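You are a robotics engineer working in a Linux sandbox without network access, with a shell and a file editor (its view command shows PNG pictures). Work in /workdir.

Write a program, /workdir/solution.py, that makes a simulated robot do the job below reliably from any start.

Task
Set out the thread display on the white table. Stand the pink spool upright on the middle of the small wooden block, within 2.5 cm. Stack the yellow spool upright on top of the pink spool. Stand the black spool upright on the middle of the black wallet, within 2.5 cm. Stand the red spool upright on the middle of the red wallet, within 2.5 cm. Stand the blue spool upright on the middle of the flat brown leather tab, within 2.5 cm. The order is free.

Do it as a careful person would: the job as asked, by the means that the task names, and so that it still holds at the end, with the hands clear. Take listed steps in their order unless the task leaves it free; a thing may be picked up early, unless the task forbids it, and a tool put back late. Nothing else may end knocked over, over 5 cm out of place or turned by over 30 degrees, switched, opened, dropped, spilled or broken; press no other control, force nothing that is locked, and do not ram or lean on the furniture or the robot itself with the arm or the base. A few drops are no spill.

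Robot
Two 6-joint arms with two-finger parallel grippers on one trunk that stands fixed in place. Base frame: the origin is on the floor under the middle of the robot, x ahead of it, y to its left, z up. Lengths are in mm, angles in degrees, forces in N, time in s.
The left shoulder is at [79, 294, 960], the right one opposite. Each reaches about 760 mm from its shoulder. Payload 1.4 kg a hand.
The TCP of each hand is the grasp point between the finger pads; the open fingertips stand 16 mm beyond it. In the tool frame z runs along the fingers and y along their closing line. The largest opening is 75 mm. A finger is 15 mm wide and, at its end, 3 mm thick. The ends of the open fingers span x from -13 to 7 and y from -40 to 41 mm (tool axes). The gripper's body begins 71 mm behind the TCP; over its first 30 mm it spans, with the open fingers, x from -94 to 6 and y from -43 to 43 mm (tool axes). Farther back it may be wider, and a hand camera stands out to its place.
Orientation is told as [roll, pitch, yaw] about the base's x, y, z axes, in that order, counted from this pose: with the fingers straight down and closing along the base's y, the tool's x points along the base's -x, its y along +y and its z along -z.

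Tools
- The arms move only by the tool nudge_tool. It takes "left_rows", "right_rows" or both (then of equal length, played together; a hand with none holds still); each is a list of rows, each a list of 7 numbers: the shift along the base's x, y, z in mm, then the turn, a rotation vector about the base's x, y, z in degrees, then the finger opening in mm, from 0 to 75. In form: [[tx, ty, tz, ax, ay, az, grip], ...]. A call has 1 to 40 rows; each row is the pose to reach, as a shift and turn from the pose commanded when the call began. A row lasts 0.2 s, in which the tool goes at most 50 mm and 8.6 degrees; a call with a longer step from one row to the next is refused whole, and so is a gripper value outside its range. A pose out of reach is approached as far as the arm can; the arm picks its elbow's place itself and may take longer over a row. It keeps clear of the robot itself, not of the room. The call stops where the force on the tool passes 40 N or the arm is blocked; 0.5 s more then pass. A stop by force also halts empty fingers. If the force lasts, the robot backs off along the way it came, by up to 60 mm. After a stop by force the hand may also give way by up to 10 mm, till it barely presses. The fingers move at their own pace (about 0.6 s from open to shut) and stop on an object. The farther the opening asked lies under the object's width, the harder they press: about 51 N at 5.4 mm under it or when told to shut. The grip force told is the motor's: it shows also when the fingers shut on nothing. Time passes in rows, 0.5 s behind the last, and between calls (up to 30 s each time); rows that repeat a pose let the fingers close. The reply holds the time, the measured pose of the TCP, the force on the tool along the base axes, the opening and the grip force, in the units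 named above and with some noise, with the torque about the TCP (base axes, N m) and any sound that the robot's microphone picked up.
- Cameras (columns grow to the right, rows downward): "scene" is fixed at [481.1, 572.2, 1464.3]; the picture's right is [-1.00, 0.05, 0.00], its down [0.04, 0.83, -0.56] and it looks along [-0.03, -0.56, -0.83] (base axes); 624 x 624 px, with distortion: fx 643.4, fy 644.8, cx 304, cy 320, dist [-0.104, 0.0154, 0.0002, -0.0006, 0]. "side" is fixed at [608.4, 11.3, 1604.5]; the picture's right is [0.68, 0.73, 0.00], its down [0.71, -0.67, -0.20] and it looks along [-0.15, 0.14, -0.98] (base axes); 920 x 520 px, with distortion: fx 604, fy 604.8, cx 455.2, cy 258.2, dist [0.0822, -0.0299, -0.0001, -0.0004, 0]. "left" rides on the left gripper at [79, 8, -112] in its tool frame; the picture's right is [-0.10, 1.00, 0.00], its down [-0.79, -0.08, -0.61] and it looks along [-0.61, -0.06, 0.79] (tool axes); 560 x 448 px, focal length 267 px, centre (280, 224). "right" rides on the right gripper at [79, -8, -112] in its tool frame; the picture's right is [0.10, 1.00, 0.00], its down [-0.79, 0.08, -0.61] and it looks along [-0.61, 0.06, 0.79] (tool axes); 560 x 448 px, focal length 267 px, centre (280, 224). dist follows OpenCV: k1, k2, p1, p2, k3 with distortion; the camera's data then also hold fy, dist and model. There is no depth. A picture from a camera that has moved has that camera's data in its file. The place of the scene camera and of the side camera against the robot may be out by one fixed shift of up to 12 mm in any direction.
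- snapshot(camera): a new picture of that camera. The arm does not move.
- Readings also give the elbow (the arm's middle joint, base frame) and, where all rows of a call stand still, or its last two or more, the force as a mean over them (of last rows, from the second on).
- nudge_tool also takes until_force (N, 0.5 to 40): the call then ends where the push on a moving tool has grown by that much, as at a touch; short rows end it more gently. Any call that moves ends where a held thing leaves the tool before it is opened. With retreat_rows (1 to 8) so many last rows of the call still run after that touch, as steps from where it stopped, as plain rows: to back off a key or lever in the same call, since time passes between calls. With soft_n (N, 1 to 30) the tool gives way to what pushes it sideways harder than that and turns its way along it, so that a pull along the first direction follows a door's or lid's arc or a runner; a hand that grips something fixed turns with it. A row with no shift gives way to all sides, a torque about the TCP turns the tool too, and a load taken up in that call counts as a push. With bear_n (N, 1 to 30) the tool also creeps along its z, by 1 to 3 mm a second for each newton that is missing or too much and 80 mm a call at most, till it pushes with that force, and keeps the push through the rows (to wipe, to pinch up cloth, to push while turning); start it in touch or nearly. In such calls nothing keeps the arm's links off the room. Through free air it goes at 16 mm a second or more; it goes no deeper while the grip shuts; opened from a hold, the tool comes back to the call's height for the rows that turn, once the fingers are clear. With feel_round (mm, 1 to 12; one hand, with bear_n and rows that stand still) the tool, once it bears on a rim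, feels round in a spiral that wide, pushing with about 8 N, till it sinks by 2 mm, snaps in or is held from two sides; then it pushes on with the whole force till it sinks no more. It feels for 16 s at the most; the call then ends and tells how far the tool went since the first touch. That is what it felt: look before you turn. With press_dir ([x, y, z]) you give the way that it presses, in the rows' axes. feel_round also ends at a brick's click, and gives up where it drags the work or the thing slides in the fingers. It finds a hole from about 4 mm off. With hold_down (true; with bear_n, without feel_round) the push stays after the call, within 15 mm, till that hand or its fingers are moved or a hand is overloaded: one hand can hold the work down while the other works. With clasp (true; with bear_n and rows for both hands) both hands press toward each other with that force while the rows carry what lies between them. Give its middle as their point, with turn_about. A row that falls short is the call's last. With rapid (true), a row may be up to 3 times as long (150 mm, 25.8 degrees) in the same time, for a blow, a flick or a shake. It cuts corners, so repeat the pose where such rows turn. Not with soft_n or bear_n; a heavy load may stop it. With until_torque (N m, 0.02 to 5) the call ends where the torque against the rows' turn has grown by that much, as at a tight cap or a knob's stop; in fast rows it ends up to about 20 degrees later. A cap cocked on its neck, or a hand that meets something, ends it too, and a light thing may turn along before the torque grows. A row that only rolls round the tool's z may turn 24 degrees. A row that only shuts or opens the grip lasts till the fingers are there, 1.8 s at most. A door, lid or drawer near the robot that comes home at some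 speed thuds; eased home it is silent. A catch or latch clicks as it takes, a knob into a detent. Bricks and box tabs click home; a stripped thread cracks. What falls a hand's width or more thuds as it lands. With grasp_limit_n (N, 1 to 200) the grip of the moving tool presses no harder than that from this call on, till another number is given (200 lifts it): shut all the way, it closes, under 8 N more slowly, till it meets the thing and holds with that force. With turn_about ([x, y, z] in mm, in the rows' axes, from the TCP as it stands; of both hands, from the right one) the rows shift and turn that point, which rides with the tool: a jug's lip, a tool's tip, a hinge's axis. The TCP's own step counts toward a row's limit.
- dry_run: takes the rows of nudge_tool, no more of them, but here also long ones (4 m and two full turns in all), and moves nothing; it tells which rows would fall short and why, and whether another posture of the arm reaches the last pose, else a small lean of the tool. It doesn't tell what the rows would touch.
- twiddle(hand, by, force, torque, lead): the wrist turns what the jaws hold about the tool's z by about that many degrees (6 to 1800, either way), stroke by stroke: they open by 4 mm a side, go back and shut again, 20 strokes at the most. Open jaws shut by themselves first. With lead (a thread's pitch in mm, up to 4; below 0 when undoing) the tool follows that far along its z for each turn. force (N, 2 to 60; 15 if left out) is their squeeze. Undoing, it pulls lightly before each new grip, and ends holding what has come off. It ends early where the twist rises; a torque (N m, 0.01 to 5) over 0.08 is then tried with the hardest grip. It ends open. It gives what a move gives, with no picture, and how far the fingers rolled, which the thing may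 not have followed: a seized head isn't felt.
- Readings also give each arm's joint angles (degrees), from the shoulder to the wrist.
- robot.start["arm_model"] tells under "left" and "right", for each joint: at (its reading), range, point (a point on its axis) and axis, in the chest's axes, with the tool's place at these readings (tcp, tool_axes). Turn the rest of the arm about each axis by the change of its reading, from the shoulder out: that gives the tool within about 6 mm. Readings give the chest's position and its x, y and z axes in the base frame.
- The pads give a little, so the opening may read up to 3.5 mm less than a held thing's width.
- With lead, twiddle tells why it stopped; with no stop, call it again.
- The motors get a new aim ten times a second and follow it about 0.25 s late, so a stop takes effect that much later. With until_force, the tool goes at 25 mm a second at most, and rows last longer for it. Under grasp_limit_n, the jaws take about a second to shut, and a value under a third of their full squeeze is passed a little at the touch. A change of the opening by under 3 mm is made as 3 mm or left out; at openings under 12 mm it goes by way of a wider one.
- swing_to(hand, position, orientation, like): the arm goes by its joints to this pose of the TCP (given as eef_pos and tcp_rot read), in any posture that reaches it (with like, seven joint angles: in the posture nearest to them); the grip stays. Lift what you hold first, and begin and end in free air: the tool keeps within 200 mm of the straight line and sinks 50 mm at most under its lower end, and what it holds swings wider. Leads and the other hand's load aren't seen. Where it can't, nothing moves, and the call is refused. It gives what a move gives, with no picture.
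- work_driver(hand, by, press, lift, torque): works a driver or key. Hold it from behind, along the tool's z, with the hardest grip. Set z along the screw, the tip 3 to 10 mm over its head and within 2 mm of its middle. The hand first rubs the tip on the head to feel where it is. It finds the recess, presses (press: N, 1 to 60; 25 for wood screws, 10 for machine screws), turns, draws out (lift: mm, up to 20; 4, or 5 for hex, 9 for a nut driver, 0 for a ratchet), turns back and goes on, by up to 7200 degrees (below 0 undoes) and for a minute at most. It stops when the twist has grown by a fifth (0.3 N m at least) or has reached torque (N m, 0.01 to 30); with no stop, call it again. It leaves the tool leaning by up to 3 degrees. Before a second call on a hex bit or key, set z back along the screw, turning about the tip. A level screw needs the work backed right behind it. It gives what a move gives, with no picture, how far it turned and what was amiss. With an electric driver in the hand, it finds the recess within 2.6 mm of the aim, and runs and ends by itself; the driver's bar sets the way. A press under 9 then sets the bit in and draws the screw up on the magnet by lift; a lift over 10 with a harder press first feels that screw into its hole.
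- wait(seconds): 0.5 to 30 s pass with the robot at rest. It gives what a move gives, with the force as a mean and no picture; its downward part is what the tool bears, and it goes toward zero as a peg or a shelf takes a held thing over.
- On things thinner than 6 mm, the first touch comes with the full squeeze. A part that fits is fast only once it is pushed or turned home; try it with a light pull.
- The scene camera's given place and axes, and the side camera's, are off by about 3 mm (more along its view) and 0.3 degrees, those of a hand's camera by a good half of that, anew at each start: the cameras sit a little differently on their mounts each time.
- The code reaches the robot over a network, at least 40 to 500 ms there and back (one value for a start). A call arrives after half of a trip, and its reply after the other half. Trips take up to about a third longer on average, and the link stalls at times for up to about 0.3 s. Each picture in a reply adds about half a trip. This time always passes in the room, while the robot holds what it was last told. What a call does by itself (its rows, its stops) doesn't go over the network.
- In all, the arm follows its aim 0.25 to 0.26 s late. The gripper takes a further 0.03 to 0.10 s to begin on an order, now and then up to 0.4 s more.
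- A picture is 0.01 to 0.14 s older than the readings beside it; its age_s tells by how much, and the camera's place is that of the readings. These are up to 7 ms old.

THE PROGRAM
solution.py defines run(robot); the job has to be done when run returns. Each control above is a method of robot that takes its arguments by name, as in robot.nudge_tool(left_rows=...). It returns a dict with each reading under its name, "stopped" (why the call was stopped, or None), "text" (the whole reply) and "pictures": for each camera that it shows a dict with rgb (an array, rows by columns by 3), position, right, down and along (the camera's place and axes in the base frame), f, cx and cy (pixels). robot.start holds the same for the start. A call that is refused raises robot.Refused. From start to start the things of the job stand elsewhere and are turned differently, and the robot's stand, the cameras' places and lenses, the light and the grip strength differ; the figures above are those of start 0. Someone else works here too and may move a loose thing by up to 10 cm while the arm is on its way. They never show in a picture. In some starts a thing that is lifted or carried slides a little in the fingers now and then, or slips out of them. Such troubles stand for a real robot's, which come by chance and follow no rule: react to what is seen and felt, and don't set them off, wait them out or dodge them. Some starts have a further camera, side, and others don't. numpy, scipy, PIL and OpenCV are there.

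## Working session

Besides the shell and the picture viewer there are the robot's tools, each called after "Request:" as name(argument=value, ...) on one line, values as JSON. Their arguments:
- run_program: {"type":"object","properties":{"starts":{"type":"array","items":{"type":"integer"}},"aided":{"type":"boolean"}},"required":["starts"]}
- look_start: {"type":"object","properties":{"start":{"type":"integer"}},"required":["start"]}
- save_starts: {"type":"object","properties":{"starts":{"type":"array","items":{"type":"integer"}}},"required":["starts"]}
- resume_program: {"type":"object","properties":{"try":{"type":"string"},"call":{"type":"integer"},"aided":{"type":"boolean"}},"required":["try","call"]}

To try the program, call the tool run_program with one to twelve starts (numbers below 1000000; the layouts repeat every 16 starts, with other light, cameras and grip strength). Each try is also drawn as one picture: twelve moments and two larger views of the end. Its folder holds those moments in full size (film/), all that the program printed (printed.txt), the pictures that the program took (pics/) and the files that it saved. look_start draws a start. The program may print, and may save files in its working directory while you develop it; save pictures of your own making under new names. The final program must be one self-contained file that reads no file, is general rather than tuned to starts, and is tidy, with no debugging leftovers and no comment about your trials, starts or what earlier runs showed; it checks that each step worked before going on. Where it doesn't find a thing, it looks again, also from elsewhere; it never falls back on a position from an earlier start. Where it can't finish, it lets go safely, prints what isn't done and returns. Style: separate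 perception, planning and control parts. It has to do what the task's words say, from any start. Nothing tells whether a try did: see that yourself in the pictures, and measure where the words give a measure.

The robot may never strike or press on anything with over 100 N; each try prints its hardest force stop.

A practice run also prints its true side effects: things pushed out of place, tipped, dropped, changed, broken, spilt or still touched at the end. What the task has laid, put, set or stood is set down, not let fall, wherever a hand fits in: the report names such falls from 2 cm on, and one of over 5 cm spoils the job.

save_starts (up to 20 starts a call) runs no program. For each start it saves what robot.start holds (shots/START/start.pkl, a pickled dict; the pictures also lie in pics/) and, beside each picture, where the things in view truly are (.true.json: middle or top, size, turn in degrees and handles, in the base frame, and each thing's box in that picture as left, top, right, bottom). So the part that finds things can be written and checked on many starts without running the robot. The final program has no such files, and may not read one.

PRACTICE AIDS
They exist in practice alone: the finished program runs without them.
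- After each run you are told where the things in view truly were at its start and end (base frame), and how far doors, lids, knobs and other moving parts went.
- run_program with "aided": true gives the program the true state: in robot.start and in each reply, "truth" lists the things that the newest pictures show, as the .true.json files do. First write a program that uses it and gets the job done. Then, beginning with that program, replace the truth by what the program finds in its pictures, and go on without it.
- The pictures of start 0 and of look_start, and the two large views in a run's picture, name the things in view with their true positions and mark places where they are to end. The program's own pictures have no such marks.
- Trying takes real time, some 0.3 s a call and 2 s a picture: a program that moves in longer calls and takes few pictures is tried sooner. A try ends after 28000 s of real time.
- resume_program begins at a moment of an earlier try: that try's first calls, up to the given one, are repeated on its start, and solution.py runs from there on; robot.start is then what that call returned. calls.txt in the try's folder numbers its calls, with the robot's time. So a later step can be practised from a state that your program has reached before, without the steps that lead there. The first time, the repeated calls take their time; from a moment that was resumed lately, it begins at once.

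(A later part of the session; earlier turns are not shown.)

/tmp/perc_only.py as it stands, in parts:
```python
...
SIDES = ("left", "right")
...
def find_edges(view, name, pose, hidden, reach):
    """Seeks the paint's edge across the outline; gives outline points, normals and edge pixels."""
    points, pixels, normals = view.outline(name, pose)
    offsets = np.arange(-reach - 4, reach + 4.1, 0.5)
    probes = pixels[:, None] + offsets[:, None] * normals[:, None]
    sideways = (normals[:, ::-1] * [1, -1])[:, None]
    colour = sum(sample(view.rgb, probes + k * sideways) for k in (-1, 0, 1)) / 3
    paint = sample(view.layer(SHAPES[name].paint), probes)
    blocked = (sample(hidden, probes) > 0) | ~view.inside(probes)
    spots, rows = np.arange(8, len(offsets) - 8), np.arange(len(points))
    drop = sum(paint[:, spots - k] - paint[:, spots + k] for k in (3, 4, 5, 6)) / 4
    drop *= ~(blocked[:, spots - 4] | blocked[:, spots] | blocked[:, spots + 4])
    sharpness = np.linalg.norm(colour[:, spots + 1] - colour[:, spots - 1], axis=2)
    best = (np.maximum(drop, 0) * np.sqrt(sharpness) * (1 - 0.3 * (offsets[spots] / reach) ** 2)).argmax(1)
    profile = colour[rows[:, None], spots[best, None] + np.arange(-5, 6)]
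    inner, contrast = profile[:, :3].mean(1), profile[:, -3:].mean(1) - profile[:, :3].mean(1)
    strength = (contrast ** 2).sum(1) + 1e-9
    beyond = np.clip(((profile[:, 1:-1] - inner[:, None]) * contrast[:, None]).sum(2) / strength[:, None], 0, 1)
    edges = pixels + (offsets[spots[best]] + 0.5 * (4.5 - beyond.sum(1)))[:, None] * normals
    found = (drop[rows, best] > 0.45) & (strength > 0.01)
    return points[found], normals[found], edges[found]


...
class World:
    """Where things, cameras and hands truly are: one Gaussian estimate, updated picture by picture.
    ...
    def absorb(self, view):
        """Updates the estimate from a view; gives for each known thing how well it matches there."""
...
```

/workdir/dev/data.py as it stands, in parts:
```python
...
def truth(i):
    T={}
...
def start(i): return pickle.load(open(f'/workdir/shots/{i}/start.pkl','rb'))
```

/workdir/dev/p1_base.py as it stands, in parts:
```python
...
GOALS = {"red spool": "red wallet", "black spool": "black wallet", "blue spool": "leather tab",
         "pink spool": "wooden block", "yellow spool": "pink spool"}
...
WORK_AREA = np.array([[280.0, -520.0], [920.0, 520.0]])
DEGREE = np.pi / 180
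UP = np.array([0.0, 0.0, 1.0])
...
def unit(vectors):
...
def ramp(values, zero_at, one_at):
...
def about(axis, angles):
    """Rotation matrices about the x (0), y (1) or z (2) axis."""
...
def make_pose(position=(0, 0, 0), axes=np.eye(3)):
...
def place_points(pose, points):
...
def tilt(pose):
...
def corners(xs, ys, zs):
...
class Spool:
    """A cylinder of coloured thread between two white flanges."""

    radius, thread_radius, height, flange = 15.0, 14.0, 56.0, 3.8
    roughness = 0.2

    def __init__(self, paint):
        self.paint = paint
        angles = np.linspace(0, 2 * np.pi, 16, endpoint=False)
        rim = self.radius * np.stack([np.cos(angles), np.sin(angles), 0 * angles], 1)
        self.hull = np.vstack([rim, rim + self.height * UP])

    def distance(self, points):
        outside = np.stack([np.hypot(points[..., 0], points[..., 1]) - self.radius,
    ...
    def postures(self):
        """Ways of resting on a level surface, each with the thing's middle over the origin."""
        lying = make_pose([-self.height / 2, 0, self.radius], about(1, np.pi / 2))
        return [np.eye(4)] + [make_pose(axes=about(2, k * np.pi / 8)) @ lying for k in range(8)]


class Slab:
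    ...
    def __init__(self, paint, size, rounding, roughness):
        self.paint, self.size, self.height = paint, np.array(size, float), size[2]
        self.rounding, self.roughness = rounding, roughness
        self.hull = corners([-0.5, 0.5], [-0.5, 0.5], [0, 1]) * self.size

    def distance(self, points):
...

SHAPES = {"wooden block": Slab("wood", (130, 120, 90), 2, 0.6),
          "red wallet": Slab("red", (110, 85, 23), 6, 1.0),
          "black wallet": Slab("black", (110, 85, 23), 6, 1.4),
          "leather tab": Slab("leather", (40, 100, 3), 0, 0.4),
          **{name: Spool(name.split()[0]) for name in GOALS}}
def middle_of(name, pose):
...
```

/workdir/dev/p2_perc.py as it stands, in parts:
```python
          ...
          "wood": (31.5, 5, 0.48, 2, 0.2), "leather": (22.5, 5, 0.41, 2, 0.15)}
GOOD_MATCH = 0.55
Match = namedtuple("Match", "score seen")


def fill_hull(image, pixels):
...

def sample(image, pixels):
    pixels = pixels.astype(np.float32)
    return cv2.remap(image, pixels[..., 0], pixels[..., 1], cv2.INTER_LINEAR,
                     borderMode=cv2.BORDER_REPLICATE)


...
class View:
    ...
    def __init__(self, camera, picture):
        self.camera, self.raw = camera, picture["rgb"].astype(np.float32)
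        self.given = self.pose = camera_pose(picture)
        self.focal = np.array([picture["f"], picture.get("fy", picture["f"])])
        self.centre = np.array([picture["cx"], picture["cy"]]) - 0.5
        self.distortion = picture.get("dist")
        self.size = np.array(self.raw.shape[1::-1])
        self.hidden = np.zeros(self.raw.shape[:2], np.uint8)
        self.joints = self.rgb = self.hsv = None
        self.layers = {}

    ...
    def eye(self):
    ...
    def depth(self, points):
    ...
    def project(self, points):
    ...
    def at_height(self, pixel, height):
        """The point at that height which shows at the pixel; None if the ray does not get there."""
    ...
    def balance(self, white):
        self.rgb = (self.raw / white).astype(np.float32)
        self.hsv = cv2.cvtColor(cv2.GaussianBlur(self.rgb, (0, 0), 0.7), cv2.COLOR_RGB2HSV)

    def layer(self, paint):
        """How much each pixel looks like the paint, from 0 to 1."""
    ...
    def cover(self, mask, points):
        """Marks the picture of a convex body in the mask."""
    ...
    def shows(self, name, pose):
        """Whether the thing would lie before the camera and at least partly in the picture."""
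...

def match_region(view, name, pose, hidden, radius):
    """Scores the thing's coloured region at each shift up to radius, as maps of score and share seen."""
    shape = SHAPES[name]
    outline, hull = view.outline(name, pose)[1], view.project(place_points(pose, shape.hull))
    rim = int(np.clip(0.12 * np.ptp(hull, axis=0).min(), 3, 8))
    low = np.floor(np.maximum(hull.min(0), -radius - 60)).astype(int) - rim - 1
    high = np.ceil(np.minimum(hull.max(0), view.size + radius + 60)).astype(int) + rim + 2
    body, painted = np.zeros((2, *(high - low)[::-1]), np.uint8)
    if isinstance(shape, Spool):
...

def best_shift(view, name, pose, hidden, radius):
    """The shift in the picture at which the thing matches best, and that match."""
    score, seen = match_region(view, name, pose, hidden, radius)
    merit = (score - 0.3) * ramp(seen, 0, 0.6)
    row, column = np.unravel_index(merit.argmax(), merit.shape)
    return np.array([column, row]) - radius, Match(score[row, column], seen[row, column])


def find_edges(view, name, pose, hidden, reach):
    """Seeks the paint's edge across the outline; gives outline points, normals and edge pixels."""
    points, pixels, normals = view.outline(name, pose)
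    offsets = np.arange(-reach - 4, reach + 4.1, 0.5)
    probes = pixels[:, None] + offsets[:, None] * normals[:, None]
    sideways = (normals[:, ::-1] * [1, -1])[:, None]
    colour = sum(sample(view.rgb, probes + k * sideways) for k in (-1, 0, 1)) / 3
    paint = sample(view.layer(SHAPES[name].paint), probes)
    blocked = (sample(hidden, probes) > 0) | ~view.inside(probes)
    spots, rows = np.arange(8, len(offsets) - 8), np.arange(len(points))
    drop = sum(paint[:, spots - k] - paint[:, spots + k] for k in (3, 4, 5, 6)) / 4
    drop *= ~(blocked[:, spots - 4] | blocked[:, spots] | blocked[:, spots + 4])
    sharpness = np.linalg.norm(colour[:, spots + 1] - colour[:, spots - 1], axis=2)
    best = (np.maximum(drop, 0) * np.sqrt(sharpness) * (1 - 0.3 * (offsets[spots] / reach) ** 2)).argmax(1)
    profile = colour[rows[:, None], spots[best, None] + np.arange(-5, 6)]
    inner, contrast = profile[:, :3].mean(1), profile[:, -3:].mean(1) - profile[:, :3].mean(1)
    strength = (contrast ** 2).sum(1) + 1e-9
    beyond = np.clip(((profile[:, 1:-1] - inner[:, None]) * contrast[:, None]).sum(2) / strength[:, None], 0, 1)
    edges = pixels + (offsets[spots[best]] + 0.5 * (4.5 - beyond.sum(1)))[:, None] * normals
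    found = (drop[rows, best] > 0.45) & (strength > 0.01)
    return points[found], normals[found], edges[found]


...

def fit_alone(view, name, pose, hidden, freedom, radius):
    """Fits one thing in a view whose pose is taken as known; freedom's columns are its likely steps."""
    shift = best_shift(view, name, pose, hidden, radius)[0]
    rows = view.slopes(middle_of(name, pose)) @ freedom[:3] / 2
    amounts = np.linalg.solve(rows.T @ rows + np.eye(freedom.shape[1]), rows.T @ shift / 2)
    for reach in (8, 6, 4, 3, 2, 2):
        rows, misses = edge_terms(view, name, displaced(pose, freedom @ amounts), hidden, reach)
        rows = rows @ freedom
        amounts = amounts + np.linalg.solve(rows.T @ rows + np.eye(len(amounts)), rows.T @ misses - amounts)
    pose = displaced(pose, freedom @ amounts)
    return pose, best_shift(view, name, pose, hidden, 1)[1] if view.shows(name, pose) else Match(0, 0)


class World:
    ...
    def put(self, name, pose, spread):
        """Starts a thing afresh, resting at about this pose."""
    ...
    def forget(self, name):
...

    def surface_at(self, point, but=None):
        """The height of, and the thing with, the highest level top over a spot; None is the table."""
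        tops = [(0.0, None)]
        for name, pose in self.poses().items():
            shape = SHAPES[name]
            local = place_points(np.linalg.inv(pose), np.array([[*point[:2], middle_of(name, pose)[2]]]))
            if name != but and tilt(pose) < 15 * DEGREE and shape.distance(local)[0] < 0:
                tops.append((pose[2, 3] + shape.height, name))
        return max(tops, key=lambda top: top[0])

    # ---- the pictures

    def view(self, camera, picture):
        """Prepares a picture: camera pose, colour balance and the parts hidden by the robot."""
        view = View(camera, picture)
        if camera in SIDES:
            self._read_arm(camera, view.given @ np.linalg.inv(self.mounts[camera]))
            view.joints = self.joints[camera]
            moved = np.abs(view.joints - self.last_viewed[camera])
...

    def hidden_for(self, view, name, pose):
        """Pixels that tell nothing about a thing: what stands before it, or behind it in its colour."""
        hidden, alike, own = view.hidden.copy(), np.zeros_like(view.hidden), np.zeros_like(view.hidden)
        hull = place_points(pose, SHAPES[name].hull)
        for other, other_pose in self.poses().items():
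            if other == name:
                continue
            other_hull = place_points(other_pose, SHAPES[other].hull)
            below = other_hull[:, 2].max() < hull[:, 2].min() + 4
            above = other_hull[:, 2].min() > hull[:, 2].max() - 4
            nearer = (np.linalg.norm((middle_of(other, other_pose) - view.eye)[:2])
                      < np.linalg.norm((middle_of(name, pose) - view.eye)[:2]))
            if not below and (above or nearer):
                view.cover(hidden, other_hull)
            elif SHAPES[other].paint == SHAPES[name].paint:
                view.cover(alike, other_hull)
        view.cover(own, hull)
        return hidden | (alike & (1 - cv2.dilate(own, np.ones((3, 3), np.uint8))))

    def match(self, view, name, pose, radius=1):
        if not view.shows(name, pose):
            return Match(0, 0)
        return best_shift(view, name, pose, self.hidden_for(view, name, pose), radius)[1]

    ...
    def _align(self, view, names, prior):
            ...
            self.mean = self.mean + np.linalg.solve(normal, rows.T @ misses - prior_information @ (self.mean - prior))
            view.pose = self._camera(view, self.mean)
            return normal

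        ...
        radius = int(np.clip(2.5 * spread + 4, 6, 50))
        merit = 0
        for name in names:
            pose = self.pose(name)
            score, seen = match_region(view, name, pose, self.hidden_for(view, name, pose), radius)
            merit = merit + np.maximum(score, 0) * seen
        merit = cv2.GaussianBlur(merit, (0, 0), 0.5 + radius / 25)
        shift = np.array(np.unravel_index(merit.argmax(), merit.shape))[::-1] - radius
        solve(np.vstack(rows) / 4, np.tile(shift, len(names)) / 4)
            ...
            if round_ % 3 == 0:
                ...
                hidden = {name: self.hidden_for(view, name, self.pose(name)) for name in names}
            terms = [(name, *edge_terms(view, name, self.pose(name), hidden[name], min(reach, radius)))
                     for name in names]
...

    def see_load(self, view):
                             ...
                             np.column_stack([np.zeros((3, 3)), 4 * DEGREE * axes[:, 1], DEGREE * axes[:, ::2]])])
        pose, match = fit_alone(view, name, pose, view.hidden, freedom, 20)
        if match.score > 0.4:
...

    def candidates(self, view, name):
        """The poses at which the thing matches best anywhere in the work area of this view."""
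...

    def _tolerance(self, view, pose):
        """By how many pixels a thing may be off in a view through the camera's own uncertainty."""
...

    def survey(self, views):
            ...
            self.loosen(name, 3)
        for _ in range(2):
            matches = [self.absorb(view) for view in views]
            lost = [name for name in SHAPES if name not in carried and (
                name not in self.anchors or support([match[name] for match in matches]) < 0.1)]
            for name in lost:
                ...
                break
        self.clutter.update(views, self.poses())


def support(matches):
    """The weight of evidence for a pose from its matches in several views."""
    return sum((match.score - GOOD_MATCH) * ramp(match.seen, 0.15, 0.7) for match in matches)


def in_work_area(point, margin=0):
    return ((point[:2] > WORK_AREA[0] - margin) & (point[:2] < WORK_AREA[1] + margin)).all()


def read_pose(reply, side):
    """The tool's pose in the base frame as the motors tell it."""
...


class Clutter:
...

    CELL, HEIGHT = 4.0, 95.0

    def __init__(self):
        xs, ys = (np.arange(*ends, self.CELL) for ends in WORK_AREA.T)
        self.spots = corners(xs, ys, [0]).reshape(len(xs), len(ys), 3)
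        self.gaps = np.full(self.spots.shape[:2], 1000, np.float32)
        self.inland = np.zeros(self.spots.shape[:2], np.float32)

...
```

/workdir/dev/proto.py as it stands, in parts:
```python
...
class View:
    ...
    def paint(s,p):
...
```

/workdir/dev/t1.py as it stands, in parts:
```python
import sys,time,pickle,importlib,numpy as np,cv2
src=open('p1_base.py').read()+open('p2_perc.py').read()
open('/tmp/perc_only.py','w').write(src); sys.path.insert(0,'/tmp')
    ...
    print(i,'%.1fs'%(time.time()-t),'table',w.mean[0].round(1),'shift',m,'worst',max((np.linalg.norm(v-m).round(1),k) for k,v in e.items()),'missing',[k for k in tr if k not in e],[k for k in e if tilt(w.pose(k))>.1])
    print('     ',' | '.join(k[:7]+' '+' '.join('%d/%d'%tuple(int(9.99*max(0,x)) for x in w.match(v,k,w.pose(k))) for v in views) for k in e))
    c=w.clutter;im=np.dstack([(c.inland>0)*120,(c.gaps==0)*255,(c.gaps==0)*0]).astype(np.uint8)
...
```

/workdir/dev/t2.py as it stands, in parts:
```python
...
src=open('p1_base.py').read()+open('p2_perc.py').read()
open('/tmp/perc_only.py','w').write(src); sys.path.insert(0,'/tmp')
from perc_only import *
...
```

View /tmp/m.png

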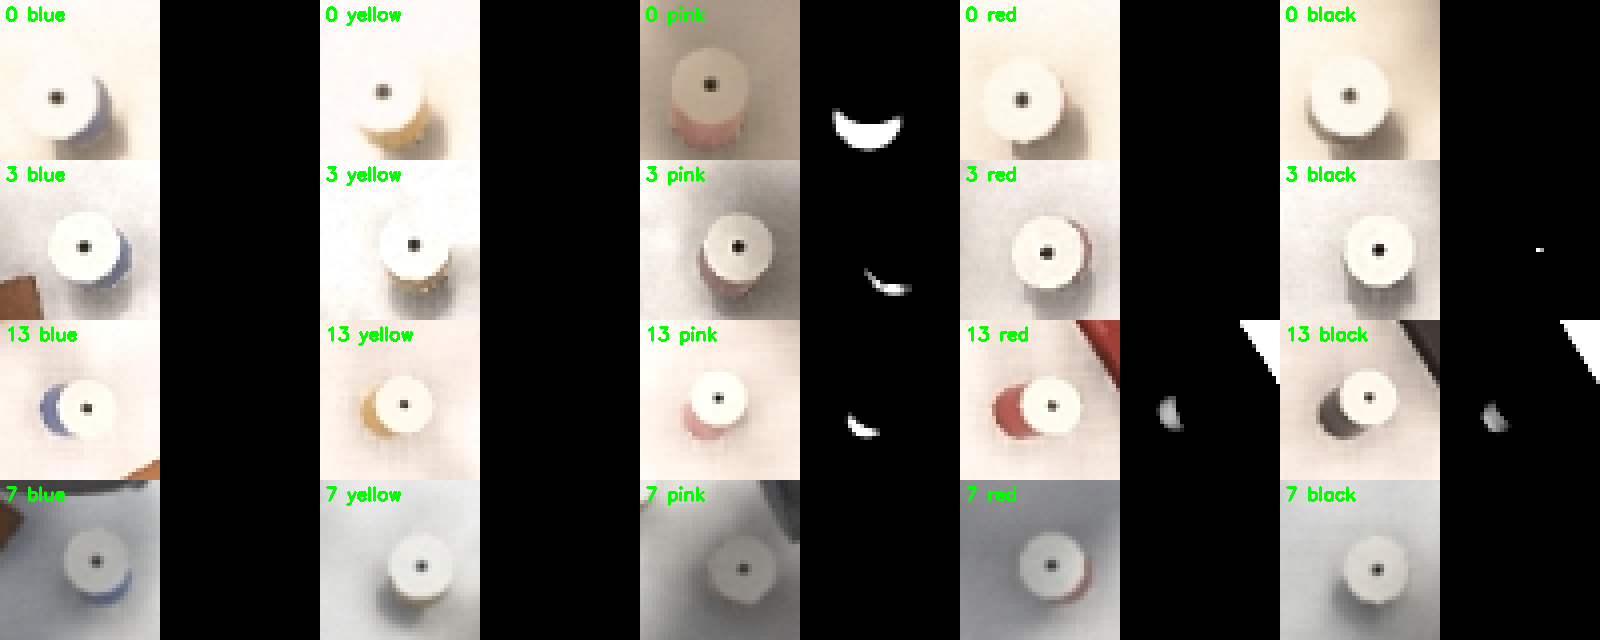

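```bash
cd /workdir/dev; cp p2_perc.py p2_old.py; python3 - <<'EOF'
s=open('p2_perc.py').read()
def between(s,a,b,new):
    i=s.index(a); j=s.index(b,i); return s[:i]+new+s[j:]

s=s.replace('''Match = namedtuple("Match", "score seen")
''','''CELL = 4.0
GRID = np.stack(np.meshgrid(*(np.arange(*ends, CELL) for ends in WORK_AREA.T), 0, indexing="ij"), -1)[:, :, 0]
Match = namedtuple("Match", "score seen")
Masks = namedtuple("Masks", "hidden alike")
''')
s=s.replace('''def sample(image, pixels):''','''def square(width):
    return np.ones((width, width), np.uint8)


def sample(image, pixels):''')

s=between(s,'def match_region(','def best_shift(','''def match_region(view, name, pose, masks, radius):
    """Scores the thing's coloured region at each shift up to radius, as maps of score and share seen.

    Before a thing of the same paint, only a spool's white flanges count as a sign of it.
    """
    shape = SHAPES[name]
    outline, hull = view.outline(name, pose)[1], view.project(place_points(pose, shape.hull))
    rim = int(np.clip(0.12 * np.ptp(hull, axis=0).min(), 3, 8))
    low = np.floor(np.maximum(hull.min(0), -radius - 60)).astype(int) - rim - 1
    high = np.ceil(np.minimum(hull.max(0), view.size + radius + 60)).astype(int) + rim + 2
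    body, painted = np.zeros((2, *(high - low)[::-1]), np.uint8)
    if isinstance(shape, Spool):
        fill_hull(body, hull - low)
        cv2.fillPoly(painted, [np.round((outline - low) * 8).astype(np.int32)], 1, cv2.LINE_8, 3)
    else:
        fill_hull(painted, outline - low)
    body |= painted
    around, flanges = cv2.dilate(body, square(2 * rim + 1)) - body, body - painted
    painted = cv2.erode(painted, square(3))

    def window(image):
        shift = np.float32([[1, 0, radius - low[0]], [0, 1, radius - low[1]]])
        size = tuple(map(int, high - low + 2 * radius))
        return cv2.warpAffine(image, shift, size, flags=cv2.INTER_NEAREST).astype(np.float32)

    def sums(region, paint, among):
        """The paint in the region and the region's area, both among the given pixels."""
        return np.array([cv2.matchTemplate(image, region.astype(np.float32), cv2.TM_CCORR)
                         for image in (window(view.layer(paint)) * among, among)])

    def share(found, region, if_unseen):
        doubt = 2 + 0.02 * region.sum()
        return (found[0] + doubt * if_unseen) / (found[1] + doubt)

    visible, alike = window(1 - masks.hidden), window(masks.alike)
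    plain = visible * (1 - cv2.dilate(alike, square(5)))
    signs, whole, clearness = sums(painted, shape.paint, plain), 1, 1
    if isinstance(shape, Spool):
        whole = 0.3 + 0.7 * ramp(share(sums(flanges, "white", visible), flanges, 0.6), 0.1, 0.6)
        clearness = ramp(np.linalg.norm(np.cross(pose[:3, 2], unit(view.eye - pose[:3, 3]))), 0.25, 0.45)
        if alike.any():
            signs += sums(cv2.erode(flanges, square(3)), "white", visible * cv2.erode(alike, square(5)))
            whole = whole * ramp(share(sums(painted, shape.paint, visible), painted, 0.6), 0.2, 0.6)
    score = share(signs, painted, 0.5) - 0.8 * share(sums(around, shape.paint, plain), around, 0.2)
    return score * whole, clearness * np.clip(signs[1] / max(painted.sum(), 90), 0, 1)


''')
s=s.replace('pose, hidden, radius','pose, masks, radius').replace('pose, hidden, reach','pose, masks, reach').replace('amounts), hidden, reach','amounts), masks, reach').replace('pose, hidden, freedom','pose, masks, freedom').replace('pose, hidden, 1)','pose, masks, 1)')
s=s.replace('''    blocked = (sample(hidden, probes) > 0) | ~view.inside(probes)
''','''    own = np.zeros_like(masks.alike)
    view.cover(own, place_points(pose, SHAPES[name].hull))
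    blocked = (sample(masks.hidden | (masks.alike > cv2.dilate(own, square(3))), probes) > 0) | ~view.inside(probes)
''')
s=between(s,'    def hidden_for(','    def match(','''    def masks(self, view, name, pose):
        """The pixels of what stands before a thing, and of what stands behind it in its own paint."""
        hidden, alike = view.hidden.copy(), np.zeros_like(view.hidden)
        hull = place_points(pose, SHAPES[name].hull)
        for other, other_pose in self.poses().items():
            if other == name:
                continue
            other_hull = place_points(other_pose, SHAPES[other].hull)
            below = other_hull[:, 2].max() < hull[:, 2].min() + 4
            above = other_hull[:, 2].min() > hull[:, 2].max() - 4
            nearer = (np.linalg.norm((middle_of(other, other_pose) - view.eye)[:2])
                      < np.linalg.norm((middle_of(name, pose) - view.eye)[:2]))
            if not below and (above or nearer):
                view.cover(hidden, other_hull)
            elif SHAPES[other].paint == SHAPES[name].paint:
                view.cover(alike, other_hull)
        return Masks(hidden, alike)

''')
s=s.replace('self.hidden_for(','self.masks(').replace('hidden = {name: self.masks','masks = {name: self.masks').replace('hidden[name]','masks[name]')
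s=s.replace('fit_alone(view, name, pose, view.hidden, freedom, 20)','fit_alone(view, name, pose, Masks(view.hidden, self.masks(view, name, pose).alike), freedom, 20)')
s=between(s,'    def candidates(','    def _tolerance(','''    def _seeds(self, view, name):
        """Spots where the thing would rest if it were one of the best patches of its paint in the view."""
        shape, alike = SHAPES[name], np.zeros_like(view.hidden)
        for other, pose in self.poses().items():
            if SHAPES[other].paint == shape.paint:
                view.cover(alike, place_points(pose, SHAPES[other].hull))
        signs = view.layer(shape.paint) * (1 - cv2.dilate(alike, square(7)))
        spots = GRID.copy()
        if name in GOALS:
            signs += view.layer("white") * cv2.erode(alike, square(5))
            spots[..., 2] = self.level_at(GRID, name)
        middles = spots + shape.height / 2 * UP
        pixels = view.project(middles)
        plan = sample(signs * (1 - view.hidden), pixels) * (view.inside(pixels) & (view.depth(middles) > 50))
        width = shape.breadth / CELL
        patches = cv2.GaussianBlur(plan, (0, 0), width / 3) - cv2.GaussianBlur(plan, (0, 0), width)
        peaks = (patches > 0.08) & (patches == cv2.dilate(patches, square(int(width) | 1)))
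        return spots[peaks][np.argsort(-patches[peaks])[:5]]

    def _candidates(self, view, name, postures):
        """The poses at which the thing matches well anywhere in the work area of this view."""
        shape, freedom = SHAPES[name], np.diag([8, 8, 0, 0, 0, 10 * DEGREE])[:, [0, 1, 5]]
        for seed in self._seeds(view, name):
            poses = [pose for pose in make_pose(seed) @ postures if view.shows(name, pose)]
            if not poses:
                continue
            masks, middle = self.masks(view, name, poses[0]), middle_of(name, poses[0])
            radius = int(np.clip((20 + 0.3 * shape.breadth) * view.focal[0] / view.depth(middle), 8, 60))
            (shift, match), pose = max(((best_shift(view, name, pose, masks, radius), pose) for pose in poses),
                                       key=lambda trial: merit(*trial[0][1]))
            spot = view.at_height(view.project(middle) + shift, middle[2])
            if match.score > 0.3 and spot is not None:
                pose = make_pose(spot - middle) @ pose
                if view.shows(name, pose) and abs(self.level_at(spot[None], name)[0] - seed[2]) < 5:
                    yield fit_alone(view, name, pose, self.masks(view, name, pose), freedom, 6)[0]

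    def search(self, name, views):
        """Looks for a thing all over the views and takes the pose that they support best, if any."""
        self.forget(name)
        best, best_support = None, LEAST_SUPPORT
        for postures in SHAPES[name].postures():
            if best_support < 5 * LEAST_SUPPORT:
                for pose in [pose for view in views for pose in self._candidates(view, name, postures)]:
                    found = support(self.match(view, name, pose, self._tolerance(view, pose)) for view in views)
                    if found > best_support:
                        best, best_support = pose, found
        if best is not None:
            self.put(name, best, 6)

''')
s=between(s,'    def surface_at(','    # ---- the pictures','''    def level_at(self, spots, name):
        """The height at which a thing would rest at each spot: on the table, or a spool on a top."""
        levels = np.zeros(spots.shape[:-1])
        for other, pose in self.poses().items() if name in GOALS else ():
            if (other not in GOALS or other == GOALS[name]) and tilt(pose) < 15 * DEGREE:
                inside = place_points(np.linalg.inv(pose), spots * [1, 1, 0] + middle_of(other, pose) * UP)
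                over = SHAPES[other].distance(inside) < 0
                levels[over] = np.maximum(levels[over], pose[2, 3] + SHAPES[other].height)
        return levels

''')
s=s.replace('''    merit = (score - 0.3) * ramp(seen, 0, 0.6)
    row, column = np.unravel_index(merit.argmax(), merit.shape)
''','''    row, column = np.unravel_index(merit(score, seen).argmax(), score.shape)
''')
s=s.replace('def best_shift(','''def merit(score, seen):
    return (score - 0.3) * ramp(seen, 0, 0.6)


def best_shift(''')
s=s.replace('''        merit = 0
''','''        total = 0
''').replace('merit = merit + np','total = total + np').replace('merit = cv2.GaussianBlur(merit,','total = cv2.GaussianBlur(total,').replace('np.unravel_index(merit.argmax(), merit.shape))[::-1]','np.unravel_index(total.argmax(), total.shape))[::-1]')
s=s.replace('GOOD_MATCH = 0.55\n','GOOD_MATCH = 0.55\nLEAST_SUPPORT = 0.1\n').replace('for match in matches]) < 0.1)','for match in matches]) < LEAST_SUPPORT)')
s=s.replace('''    return sum((match.score - GOOD_MATCH) * ramp(match.seen, 0.15, 0.7) for match in matches)''','''    return sum(max(match.score - GOOD_MATCH, -0.25) * ramp(match.seen, 0.15, 0.7) for match in matches)''')
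s=between(s,'def in_work_area(','def read_pose(','')
s=s.replace('''    CELL, HEIGHT = 4.0, 95.0

    def __init__(self):
        xs, ys = (np.arange(*ends, self.CELL) for ends in WORK_AREA.T)
        self.spots = corners(xs, ys, [0]).reshape(len(xs), len(ys), 3)
''','''    HEIGHT = 95.0

    def __init__(self):
''').replace('self.spots','GRID').replace('self.CELL','CELL')
import re
s=re.sub(r'np\.ones\(\((\d), \d\), np\.uint8\)',r'square(\1)',s)
open('p2_perc.py','w').write(s)

b=open('p1_base.py').read()
b=b.replace('''        """Ways of resting on a level surface, each with the thing's middle over the origin."""
        lying = make_pose([-self.height / 2, 0, self.radius], about(1, np.pi / 2))
        return [np.eye(4)] + [make_pose(axes=about(2, k * np.pi / 8)) @ lying for k in range(8)]''','''        """Sets of ways to rest, the likelier first, each with the thing's middle over the origin."""
        lying = make_pose([-self.height / 2, 0, self.radius], about(1, np.pi / 2))
        return [np.eye(4)[None], make_pose(axes=about(2, np.arange(8) * np.pi / 8)) @ lying]''')
b=b.replace('''        """Ways of resting on a level surface, each with the thing's middle over the origin."""
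        return [make_pose(axes=about(2, k * np.pi / 12)) for k in range(12)]''','''        """Sets of ways to rest, each with the thing's middle over the origin."""
        return [make_pose(axes=about(2, np.arange(12) * np.pi / 12))]''')
b=b.replace("    roughness = 0.2\n","    breadth, roughness = 36.0, 0.2\n")
b=b.replace("self.rounding, self.roughness = rounding, roughness","self.breadth, self.rounding, self.roughness = np.sqrt(size[0] * size[1]), rounding, roughness")
open('p1_base.py','w').write(b)
EOF
python3 t1.py none $(seq 0 19)
```

```text
0 8.3s table -7.1 shift [ 5.1 -6.6] worst (np.float64(382.3), 'black spool') missing [] []
      wooden  9/9 8/9 8/6 9/7 | pink sp 9/9 8/0 9/9 9/9 | yellow  8/9 0/0 9/7 7/9 | black s 8/9 0/0 3/0 4/9 | red spo 8/9 4/0 8/9 8/9 | blue sp 8/9 0/0 7/9 8/9 | black w 9/9 9/9 8/3 8/9 | red wal 9/9 9/9 9/9 4/0 | leather 9/8 9/9 9/9 8/8
1 7.7s table -7.9 shift [-2.1  2.8] worst (np.float64(3.4), 'wooden block') missing [] []
      wooden  8/9 8/9 8/5 9/9 | pink sp 9/9 9/2 9/9 9/6 | yellow  8/9 0/0 9/9 8/9 | black s 8/9 0/0 7/3 8/8 | red spo 7/9 1/0 9/9 9/9 | blue sp 8/9 0/0 9/9 8/9 | black w 9/9 9/9 9/7 9/9 | red wal 9/9 9/9 9/9 3/0 | leather 9/9 9/9 9/9 8/9
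2 4.8s table -7.4 shift [-1.3 -4.5] worst (np.float64(2.9), 'wooden block') missing [] []
      wooden  8/9 7/9 8/2 9/5 | pink sp 9/9 9/0 9/9 8/6 | yellow  8/9 2/1 8/9 7/8 | black s 9/9 1/0 9/9 8/9 | red spo 8/9 1/0 8/9 3/0 | blue sp 9/9 7/3 9/9 9/9 | black w 9/9 9/9 9/9 9/9 | red wal 9/9 9/9 9/9 9/6 | leather 9/9 9/9 8/9 8/8
3 5.0s table -8.4 shift [3.7 2.1] worst (np.float64(3.0), 'wooden block') missing [] []
      wooden  8/9 9/9 8/9 8/9 | pink sp 9/9 1/0 9/9 9/8 | yellow  8/9 0/0 7/9 7/9 | black s 9/9 4/0 8/4 8/9 | red spo 9/9 1/0 8/9 8/9 | blue sp 8/9 0/0 7/8 9/9 | black w 9/9 9/9 8/2 9/9 | red wal 9/9 9/9 9/9 3/0 | leather 8/9 9/9 8/9 8/8
4 5.0s table -6.4 shift [ 3.9 -7.1] worst (np.float64(3.9), 'wooden block') missing [] []
      wooden  6/9 8/8 8/9 9/6 | pink sp 9/9 1/0 9/9 9/6 | yellow  9/9 4/0 8/9 7/9 | black s 9/9 0/0 3/0 7/9 | red spo 8/9 0/0 8/9 7/1 | blue sp 8/9 4/0 8/9 8/9 | black w 9/9 9/9 7/0 9/9 | red wal 9/9 9/9 9/9 4/0 | leather 9/9 9/9 9/9 8/9
5 9.8s table -4.3 shift [4.3 0.1] worst (np.float64(2.8), 'wooden block') missing [] []
      wooden  8/9 7/9 8/9 8/9 | pink sp 9/8 8/2 9/9 9/9 | yellow  8/9 1/2 7/9 8/9 | black s 9/9 3/0 9/9 4/0 | red spo 8/9 0/0 7/9 9/9 | blue sp 9/9 5/4 7/6 9/9 | black w 9/9 8/9 6/0 9/6 | red wal 9/9 9/9 9/9 8/1 | leather 9/9 8/9 8/9 8/7
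6 7.8s table -4.5 shift [-3.6 -6.6] worst (np.float64(2.7), 'wooden block') missing [] []
      wooden  9/9 6/9 8/9 9/5 | pink sp 9/9 9/2 9/9 9/8 | yellow  9/9 2/1 7/9 8/9 | black s 9/9 4/0 9/9 8/9 | red spo 9/9 0/0 8/9 4/0 | blue sp 9/9 3/3 7/7 9/9 | black w 9/8 9/9 3/0 9/9 | red wal 9/9 9/9 9/9 8/2 | leather 8/5 8/9 8/9 8/8
7 7.9s table -9.4 shift [0.2 7.2] worst (np.float64(2.8), 'wooden block') missing [] []
      wooden  8/9 8/9 8/7 9/8 | pink sp 9/9 4/0 9/9 9/8 | yellow  8/9 1/0 8/9 8/9 | black s 9/9 4/0 8/1 9/9 | red spo 8/9 1/0 9/9 9/7 | blue sp 8/9 0/0 9/8 9/9 | black w 9/9 9/9 9/8 9/9 | red wal 9/9 9/9 9/9 4/0 | leather 8/9 8/9 8/9 8/9
8 8.3s table -3.8 shift [-9.5 -4.3] worst (np.float64(4.1), 'black wallet') missing [] []
      wooden  9/9 9/9 8/6 9/4 | pink sp 9/9 5/0 9/9 9/9 | yellow  6/9 1/1 7/9 9/9 | black s 8/8 4/2 9/9 9/9 | red spo 4/7 4/6 8/9 9/9 | blue sp 8/9 4/5 7/7 0/0 | black w 6/9 9/9 9/8 8/3 | red wal 5/9 9/9 9/9 9/9 | leather 9/9 9/9 8/9 0/0
9 4.8s table -3.6 shift [ 4.4 10.6] worst (np.float64(3.3), 'wooden block') missing [] []
      wooden  8/9 8/9 8/4 9/9 | pink sp 9/9 8/3 9/9 9/9 | yellow  9/9 2/2 8/9 9/9 | black s 9/9 0/0 8/9 3/0 | red spo 9/9 0/0 8/9 8/4 | blue sp 9/9 6/3 9/9 9/9 | black w 9/9 5/9 9/9 9/8 | red wal 9/9 8/9 9/9 3/0 | leather 9/9 8/9 9/9 8/8
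10 7.4s table -4.5 shift [3.2 5.1] worst (np.float64(2.7), 'leather tab') missing [] []
      wooden  8/9 9/9 8/5 9/9 | pink sp 9/9 9/7 9/9 9/9 | yellow  9/9 5/4 8/9 8/4 | black s 9/9 2/4 9/9 8/9 | red spo 9/9 3/0 9/9 8/4 | blue sp 9/9 3/0 8/7 9/9 | black w 9/9 9/9 9/9 9/9 | red wal 9/9 9/9 9/9 3/0 | leather 9/9 9/9 9/9 8/8
11 10.2s table -9.8 shift [-1.6 -0. ] worst (np.float64(3.8), 'wooden block') missing [] []
      wooden  2/9 8/9 8/4 9/9 | pink sp 9/9 9/2 9/9 9/7 | yellow  9/9 0/0 7/9 7/9 | black s 8/9 1/0 9/5 7/9 | red spo 9/9 0/0 8/9 8/9 | blue sp 9/9 0/0 6/7 9/9 | black w 4/9 8/9 9/9 9/9 | red wal 9/9 8/9 9/9 3/0 | leather 9/9 9/9 9/9 7/9
12 11.8s table -5.5 shift [-8.8  4.8] worst (np.float64(3.1), 'wooden block') missing [] []
      wooden  7/9 8/9 8/9 9/8 | pink sp 9/9 7/0 9/9 9/5 | yellow  8/9 0/0 8/9 9/9 | black s 8/9 0/0 3/0 6/0 | red spo 8/9 1/0 9/9 9/9 | blue sp 8/9 0/0 7/7 9/9 | black w 9/9 9/9 9/4 9/7 | red wal 9/9 9/9 9/9 6/0 | leather 9/9 9/4 9/9 9/9
13 9.3s table -7.1 shift [-4.3  1.2] worst (np.float64(2.3), 'wooden block') missing [] []
      wooden  8/9 9/9 8/9 7/1 | pink sp 9/9 5/0 9/9 9/9 | yellow  7/9 0/0 8/9 9/9 | black s 9/9 0/1 5/0 9/9 | red spo 6/9 1/2 9/9 9/9 | blue sp 7/9 0/0 8/9 7/1 | black w 9/9 9/9 4/0 8/2 | red wal 9/9 9/9 9/9 9/9 | leather 9/9 9/7 9/9 0/0
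14 4.8s table -11.8 shift [4.3 3.9] worst (np.float64(3.1), 'leather tab') missing [] []
      wooden  8/9 7/9 8/8 9/6 | pink sp 9/9 9/0 9/9 9/7 | yellow  8/9 1/0 7/9 5/8 | black s 9/9 1/0 4/0 7/9 | red spo 8/9 0/0 7/9 4/0 | blue sp 8/9 0/0 7/9 8/9 | black w 9/9 8/9 9/3 9/9 | red wal 9/9 9/9 9/9 8/1 | leather 9/9 8/9 9/9 8/9
15 5.7s table -7.1 shift [-3.7  3.1] worst (np.float64(3.7), 'wooden block') missing [] []
      wooden  8/9 7/9 9/8 8/9 | pink sp 9/9 9/0 9/9 9/9 | yellow  7/9 1/1 7/9 8/9 | black s 9/9 8/0 4/0 4/0 | red spo 8/9 1/1 8/9 8/9 | blue sp 9/9 7/4 9/9 9/9 | black w 9/9 9/9 9/7 9/8 | red wal 9/9 9/9 9/9 4/0 | leather 9/9 9/9 8/9 8/7
16 6.5s table -3.6 shift [-8.8 -4.5] worst (np.float64(3.0), 'wooden block') missing [] []
      wooden  8/9 9/9 8/7 9/7 | pink sp 9/9 8/0 9/9 9/9 | yellow  8/9 4/0 8/9 8/9 | black s 8/9 0/0 3/0 8/9 | red spo 7/9 0/0 8/9 8/2 | blue sp 8/9 4/0 8/9 9/9 | black w 5/9 9/9 8/1 8/9 | red wal 7/9 9/9 9/9 4/0 | leather 8/9 9/9 8/9 8/8
17 5.6s table -3.2 shift [ 1.7 -8. ] worst (np.float64(2.6), 'wooden block') missing [] []
      wooden  4/9 9/9 8/9 9/6 | pink sp 9/9 9/5 9/9 9/5 | yellow  8/9 3/2 8/9 8/9 | black s 9/9 3/0 9/9 8/9 | red spo 9/9 0/0 8/9 9/9 | blue sp 8/9 0/2 5/7 8/9 | black w 3/9 8/9 4/0 9/9 | red wal 9/9 9/9 9/9 4/0 | leather 8/7 9/9 9/9 9/9
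18 7.7s table -3.3 shift [5.5 6.8] worst (np.float64(3.0), 'wooden block') missing [] []
      wooden  8/9 7/8 8/3 9/9 | pink sp 9/9 4/0 9/9 9/7 | yellow  8/9 0/0 7/9 8/9 | black s 9/9 0/0 8/9 3/0 | red spo 5/9 1/0 8/9 9/9 | blue sp 9/9 4/0 9/9 9/9 | black w 9/9 9/9 9/9 9/7 | red wal 9/9 9/9 9/9 4/0 | leather 9/9 9/9 8/9 8/6
19 6.0s table -8.7 shift [-5.1 -0.9] worst (np.float64(3.2), 'red wallet') missing [] []
      wooden  6/9 9/9 8/9 9/9 | pink sp 9/9 1/0 9/9 9/5 | yellow  8/9 0/0 8/9 7/9 | black s 9/9 4/0 9/9 8/9 | red spo 7/9 0/0 8/9 9/9 | blue sp 7/9 0/0 7/7 9/9 | black w 9/9 9/9 4/0 8/7 | red wal 8/9 9/9 9/9 4/0 | leather 9/9 9/9 9/9 8/7
```

```bash
cd /workdir/dev; cat > t3.py <<'EOF'
# edge bias: fit cameras with things fixed at truth, print mean signed residual per thing/camera
import sys,time,pickle,importlib,numpy as np,cv2
src=open('p1_base.py').read()+open('p2_perc.py').read()
G=float(sys.argv[1])
src=src.replace('sample(view.rgb, probes + k * sideways)','sample(view.rgb**%f, probes + k * sideways)'%G)
open('/tmp/perc_only.py','w').write(src); sys.path.insert(0,'/tmp')
from perc_only import *
import data,collections
NAME={'block':'wooden block','tab':'leather tab',**{c:c+' spool' for c in ['blue','yellow','pink','red','black']}}
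np.set_printoptions(suppress=True,precision=2,linewidth=200)
R=collections.defaultdict(list)
for i in range(0,20):
    st=data.start(i);w=World(st);views=[w.view(c,p) for c,p in sorted(st['pictures'].items(),key=lambda x:x[0] in SIDES)]
    for k,v in data.truth(i).items():
        k=NAME.get(k,k);ang=v.get('turn',v.get('yaw',0))
        if i==0 and 0: print(v)
        pose=make_pose([*v['centre'][:2],0],about(2,np.radians(ang)))
        w.put(k,pose,0.05)
    w.covariance[0,0]=1e-3
    for v in views:
        m=w.absorb(v);m=w.absorb(v)
        for k in w.anchors:
            if m[k].score>0.6 and m[k].seen>0.5:
                p,n,e=find_edges(v,k,w.pose(k),w.masks(v,k,w.pose(k)),2)
                if len(p)>8: R[k,v.camera if v.camera not in SIDES else 'hand'].append(np.median(((e-v.project(p))*n).sum(1)))
for k in sorted(R): print(k,len(R[k]),np.mean(R[k]).round(2),np.std(R[k]).round(2))
EOF
python3 -c "
import data;print(data.truth(0)['block'])"; python3 t3.py 1 > /tmp/a.txt & python3 t3.py 2.2 > /tmp/b.txt; wait; paste /tmp/a.txt /tmp/b.txt
```

```text
{'name': 'wooden riser block', 'centre': [600.0, 270.0, 695.0], 'size': [130.0, 120.0, 90.0], 'yaw': -142.0, 'tilt': 0, 'foot_top_z': [650.0, 740.0], 'box': [281, 182, 357, 279]}
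('black spool', 'hand') 25 -0.3 0.11	('black spool', 'hand') 25 -0.09 0.08
('black spool', 'scene') 20 -0.17 0.09	('black spool', 'scene') 20 0.07 0.08
('black wallet', 'hand') 27 -0.45 0.16	('black wallet', 'hand') 27 -0.39 0.13
('black wallet', 'scene') 17 -0.44 0.19	('black wallet', 'scene') 17 -0.27 0.22
('black wallet', 'side') 19 -0.26 0.13	('black wallet', 'side') 19 -0.14 0.1
('blue spool', 'hand') 37 -0.2 0.11	('blue spool', 'hand') 37 -0.05 0.11
('blue spool', 'scene') 20 -0.11 0.08	('blue spool', 'scene') 20 0.04 0.07
('leather tab', 'hand') 38 -0.37 0.17	('leather tab', 'hand') 38 -0.26 0.06
('leather tab', 'scene') 20 -0.14 0.06	('leather tab', 'scene') 20 -0.04 0.07
('leather tab', 'side') 19 -0.06 0.09	('leather tab', 'side') 19 0.05 0.06
('pink spool', 'hand') 39 0.01 0.21	('pink spool', 'hand') 40 0.05 0.23
('pink spool', 'scene') 20 -0.08 0.11	('pink spool', 'scene') 20 -0.02 0.12
('pink spool', 'side') 2 0.03 0.13	('pink spool', 'side') 2 0.14 0.07
('red spool', 'hand') 33 -0.24 0.11	('red spool', 'hand') 33 -0.07 0.07
('red spool', 'scene') 18 -0.19 0.12	('red spool', 'scene') 18 0.01 0.11
('red wallet', 'hand') 23 -0.37 0.1	('red wallet', 'hand') 23 -0.29 0.11
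('red wallet', 'scene') 19 -0.41 0.2	('red wallet', 'scene') 19 -0.26 0.24
('red wallet', 'side') 20 -0.24 0.08	('red wallet', 'side') 20 -0.13 0.06
('wooden block', 'hand') 34 -0.47 0.21	('wooden block', 'hand') 34 -0.38 0.14
('wooden block', 'scene') 18 -0.48 0.12	('wooden block', 'scene') 18 -0.39 0.13
('wooden block', 'side') 20 -0.36 0.2	('wooden block', 'side') 20 -0.31 0.23
('yellow spool', 'hand') 38 -0.23 0.08	('yellow spool', 'hand') 38 -0.12 0.11
('yellow spool', 'scene') 20 -0.15 0.09	('yellow spool', 'scene') 20 0.03 0.09
```

```bash
cd /workdir/dev; python3 - <<'EOF'
s=open('p2_perc.py').read()
def between(s,a,b,new):
    i=s.index(a); j=s.index(b,i); return s[:i]+new+s[j:]
s=s.replace('sample(view.rgb, probes + k * sideways)','sample(view.light, probes + k * sideways)')
s=s.replace('self.joints = self.rgb = self.hsv = None','self.joints = self.rgb = self.light = self.hsv = None')
s=s.replace('''        self.hsv = cv2.cvtColor(cv2.GaussianBlur(self.rgb, (0, 0), 0.7)''','''        self.light = self.rgb ** 2.2
        self.hsv = cv2.cvtColor(cv2.GaussianBlur(self.rgb, (0, 0), 0.7)''')
s=s.replace('(strength > 0.01)','(strength > 0.001)')
s=between(s,'    def search(','    def _tolerance(','''    def search(self, name, views):
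        """Looks for a thing all over the views; gives whether it was found in a new place."""
        def support_for(pose):
            return support(self.match(view, name, pose, self._tolerance(view, pose)) for view in views)

        known = self.pose(name) if name in self.anchors else None
        best, best_support = None, LEAST_SUPPORT
        if known is not None:
            standing = support(self.match(view, name, known, 2) for view in views)
            if standing >= LEAST_SUPPORT:
                best, best_support = known, support_for(known) + LEAST_SUPPORT
        for postures in SHAPES[name].postures():
            if best_support < FIRM_SUPPORT:
                for pose in [pose for view in views for pose in self._candidates(view, name, postures)]:
                    found = support_for(pose)
                    if found > best_support:
                        best, best_support = pose, found
        if best is None:
            self.forget(name)
        elif best is not known:
            self.put(name, best, 6)
        return best is not None and best is not known

''')
s=s.replace('''        for other, pose in self.poses().items():
            if SHAPES[other].paint == shape.paint:''','''        for other, pose in self.poses().items():
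            if other != name and SHAPES[other].paint == shape.paint:''')
s=s.replace('LEAST_SUPPORT = 0.1\n','LEAST_SUPPORT, FIRM_SUPPORT = 0.1, 0.5\n')
s=between(s,'        for _ in range(2):\n            matches = [self.absorb','        self.clutter.update','''        for _ in range(3):
            for view in views:
                self.absorb(view)
            if not any([self.search(name, views) for name in SHAPES if name not in carried]):
                break
''')
open('p2_perc.py','w').write(s)
b=open('p1_base.py').read()
b=b.replace('(130, 120, 90), 2,','(130, 120, 90), 3.3,').replace('23), 6,','23), 7.2,')
open('p1_base.py','w').write(b)
EOF
sed -i "s/^    print('     '/    if 0: print('     '/" t1.py
python3 t1.py side $(seq 0 19) > /tmp/a.txt; cp /tmp/m.png /tmp/m1.png; cat /tmp/a.txt
```

```text
0 6.3s table 1.0 shift [ 5.8 -4.7] worst (np.float64(380.7), 'black spool') missing [] []
1 4.4s table 0.4 shift [-4.  -5.5] worst (np.float64(1.5), 'black wallet') missing [] []
2 4.2s table -0.7 shift [ 0.7 -5.3] worst (np.float64(1.0), 'red wallet') missing [] []
3 4.6s table -1.0 shift [4. 3.] worst (np.float64(1.9), 'black wallet') missing [] []
4 5.8s table 0.9 shift [ 6.7 -9.2] worst (np.float64(1.8), 'wooden block') missing [] []
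5 6.1s table 1.3 shift [ 3.8 -2.2] worst (np.float64(1.5), 'pink spool') missing [] []
6 5.8s table 2.8 shift [-5.6 -5.8] worst (np.float64(1.5), 'red wallet') missing [] []
7 3.4s table -1.4 shift [2.4 5.5] worst (np.float64(1.2), 'black wallet') missing [] []
8 5.8s table 7.0 shift [-10.7  -4.4] worst (np.float64(4.8), 'black wallet') missing [] []
9 3.8s table 4.2 shift [ 4.4 11.6] worst (np.float64(1.5), 'leather tab') missing [] []
10 3.8s table 2.3 shift [3.8 3. ] worst (np.float64(1.8), 'black wallet') missing [] []
11 11.9s table 1.9 shift [-1.1  1.4] worst (np.float64(2.7), 'black wallet') missing [] []
12 5.8s table 3.3 shift [-7.9  3.6] worst (np.float64(1.4), 'wooden block') missing [] []
13 5.2s table 0.2 shift [-5.8  0.7] worst (np.float64(1.3), 'wooden block') missing [] []
14 4.2s table -3.0 shift [4.8 1.6] worst (np.float64(1.8), 'leather tab') missing [] []
15 8.1s table 3.4 shift [-3.4  3.7] worst (np.float64(1.9), 'black wallet') missing [] []
16 11.3s table 9.4 shift [-12.3  -5.4] worst (np.float64(5.7), 'black wallet') missing [] []
17 8.2s table 7.6 shift [ 4.2 -9.6] worst (np.float64(1.5), 'wooden block') missing [] []
18 4.2s table 4.3 shift [5.5 9.6] worst (np.float64(1.6), 'wooden block') missing [] []
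19 3.4s table -0.1 shift [-4.3 -2.1] worst (np.float64(1.3), 'wooden block') missing [] []
```

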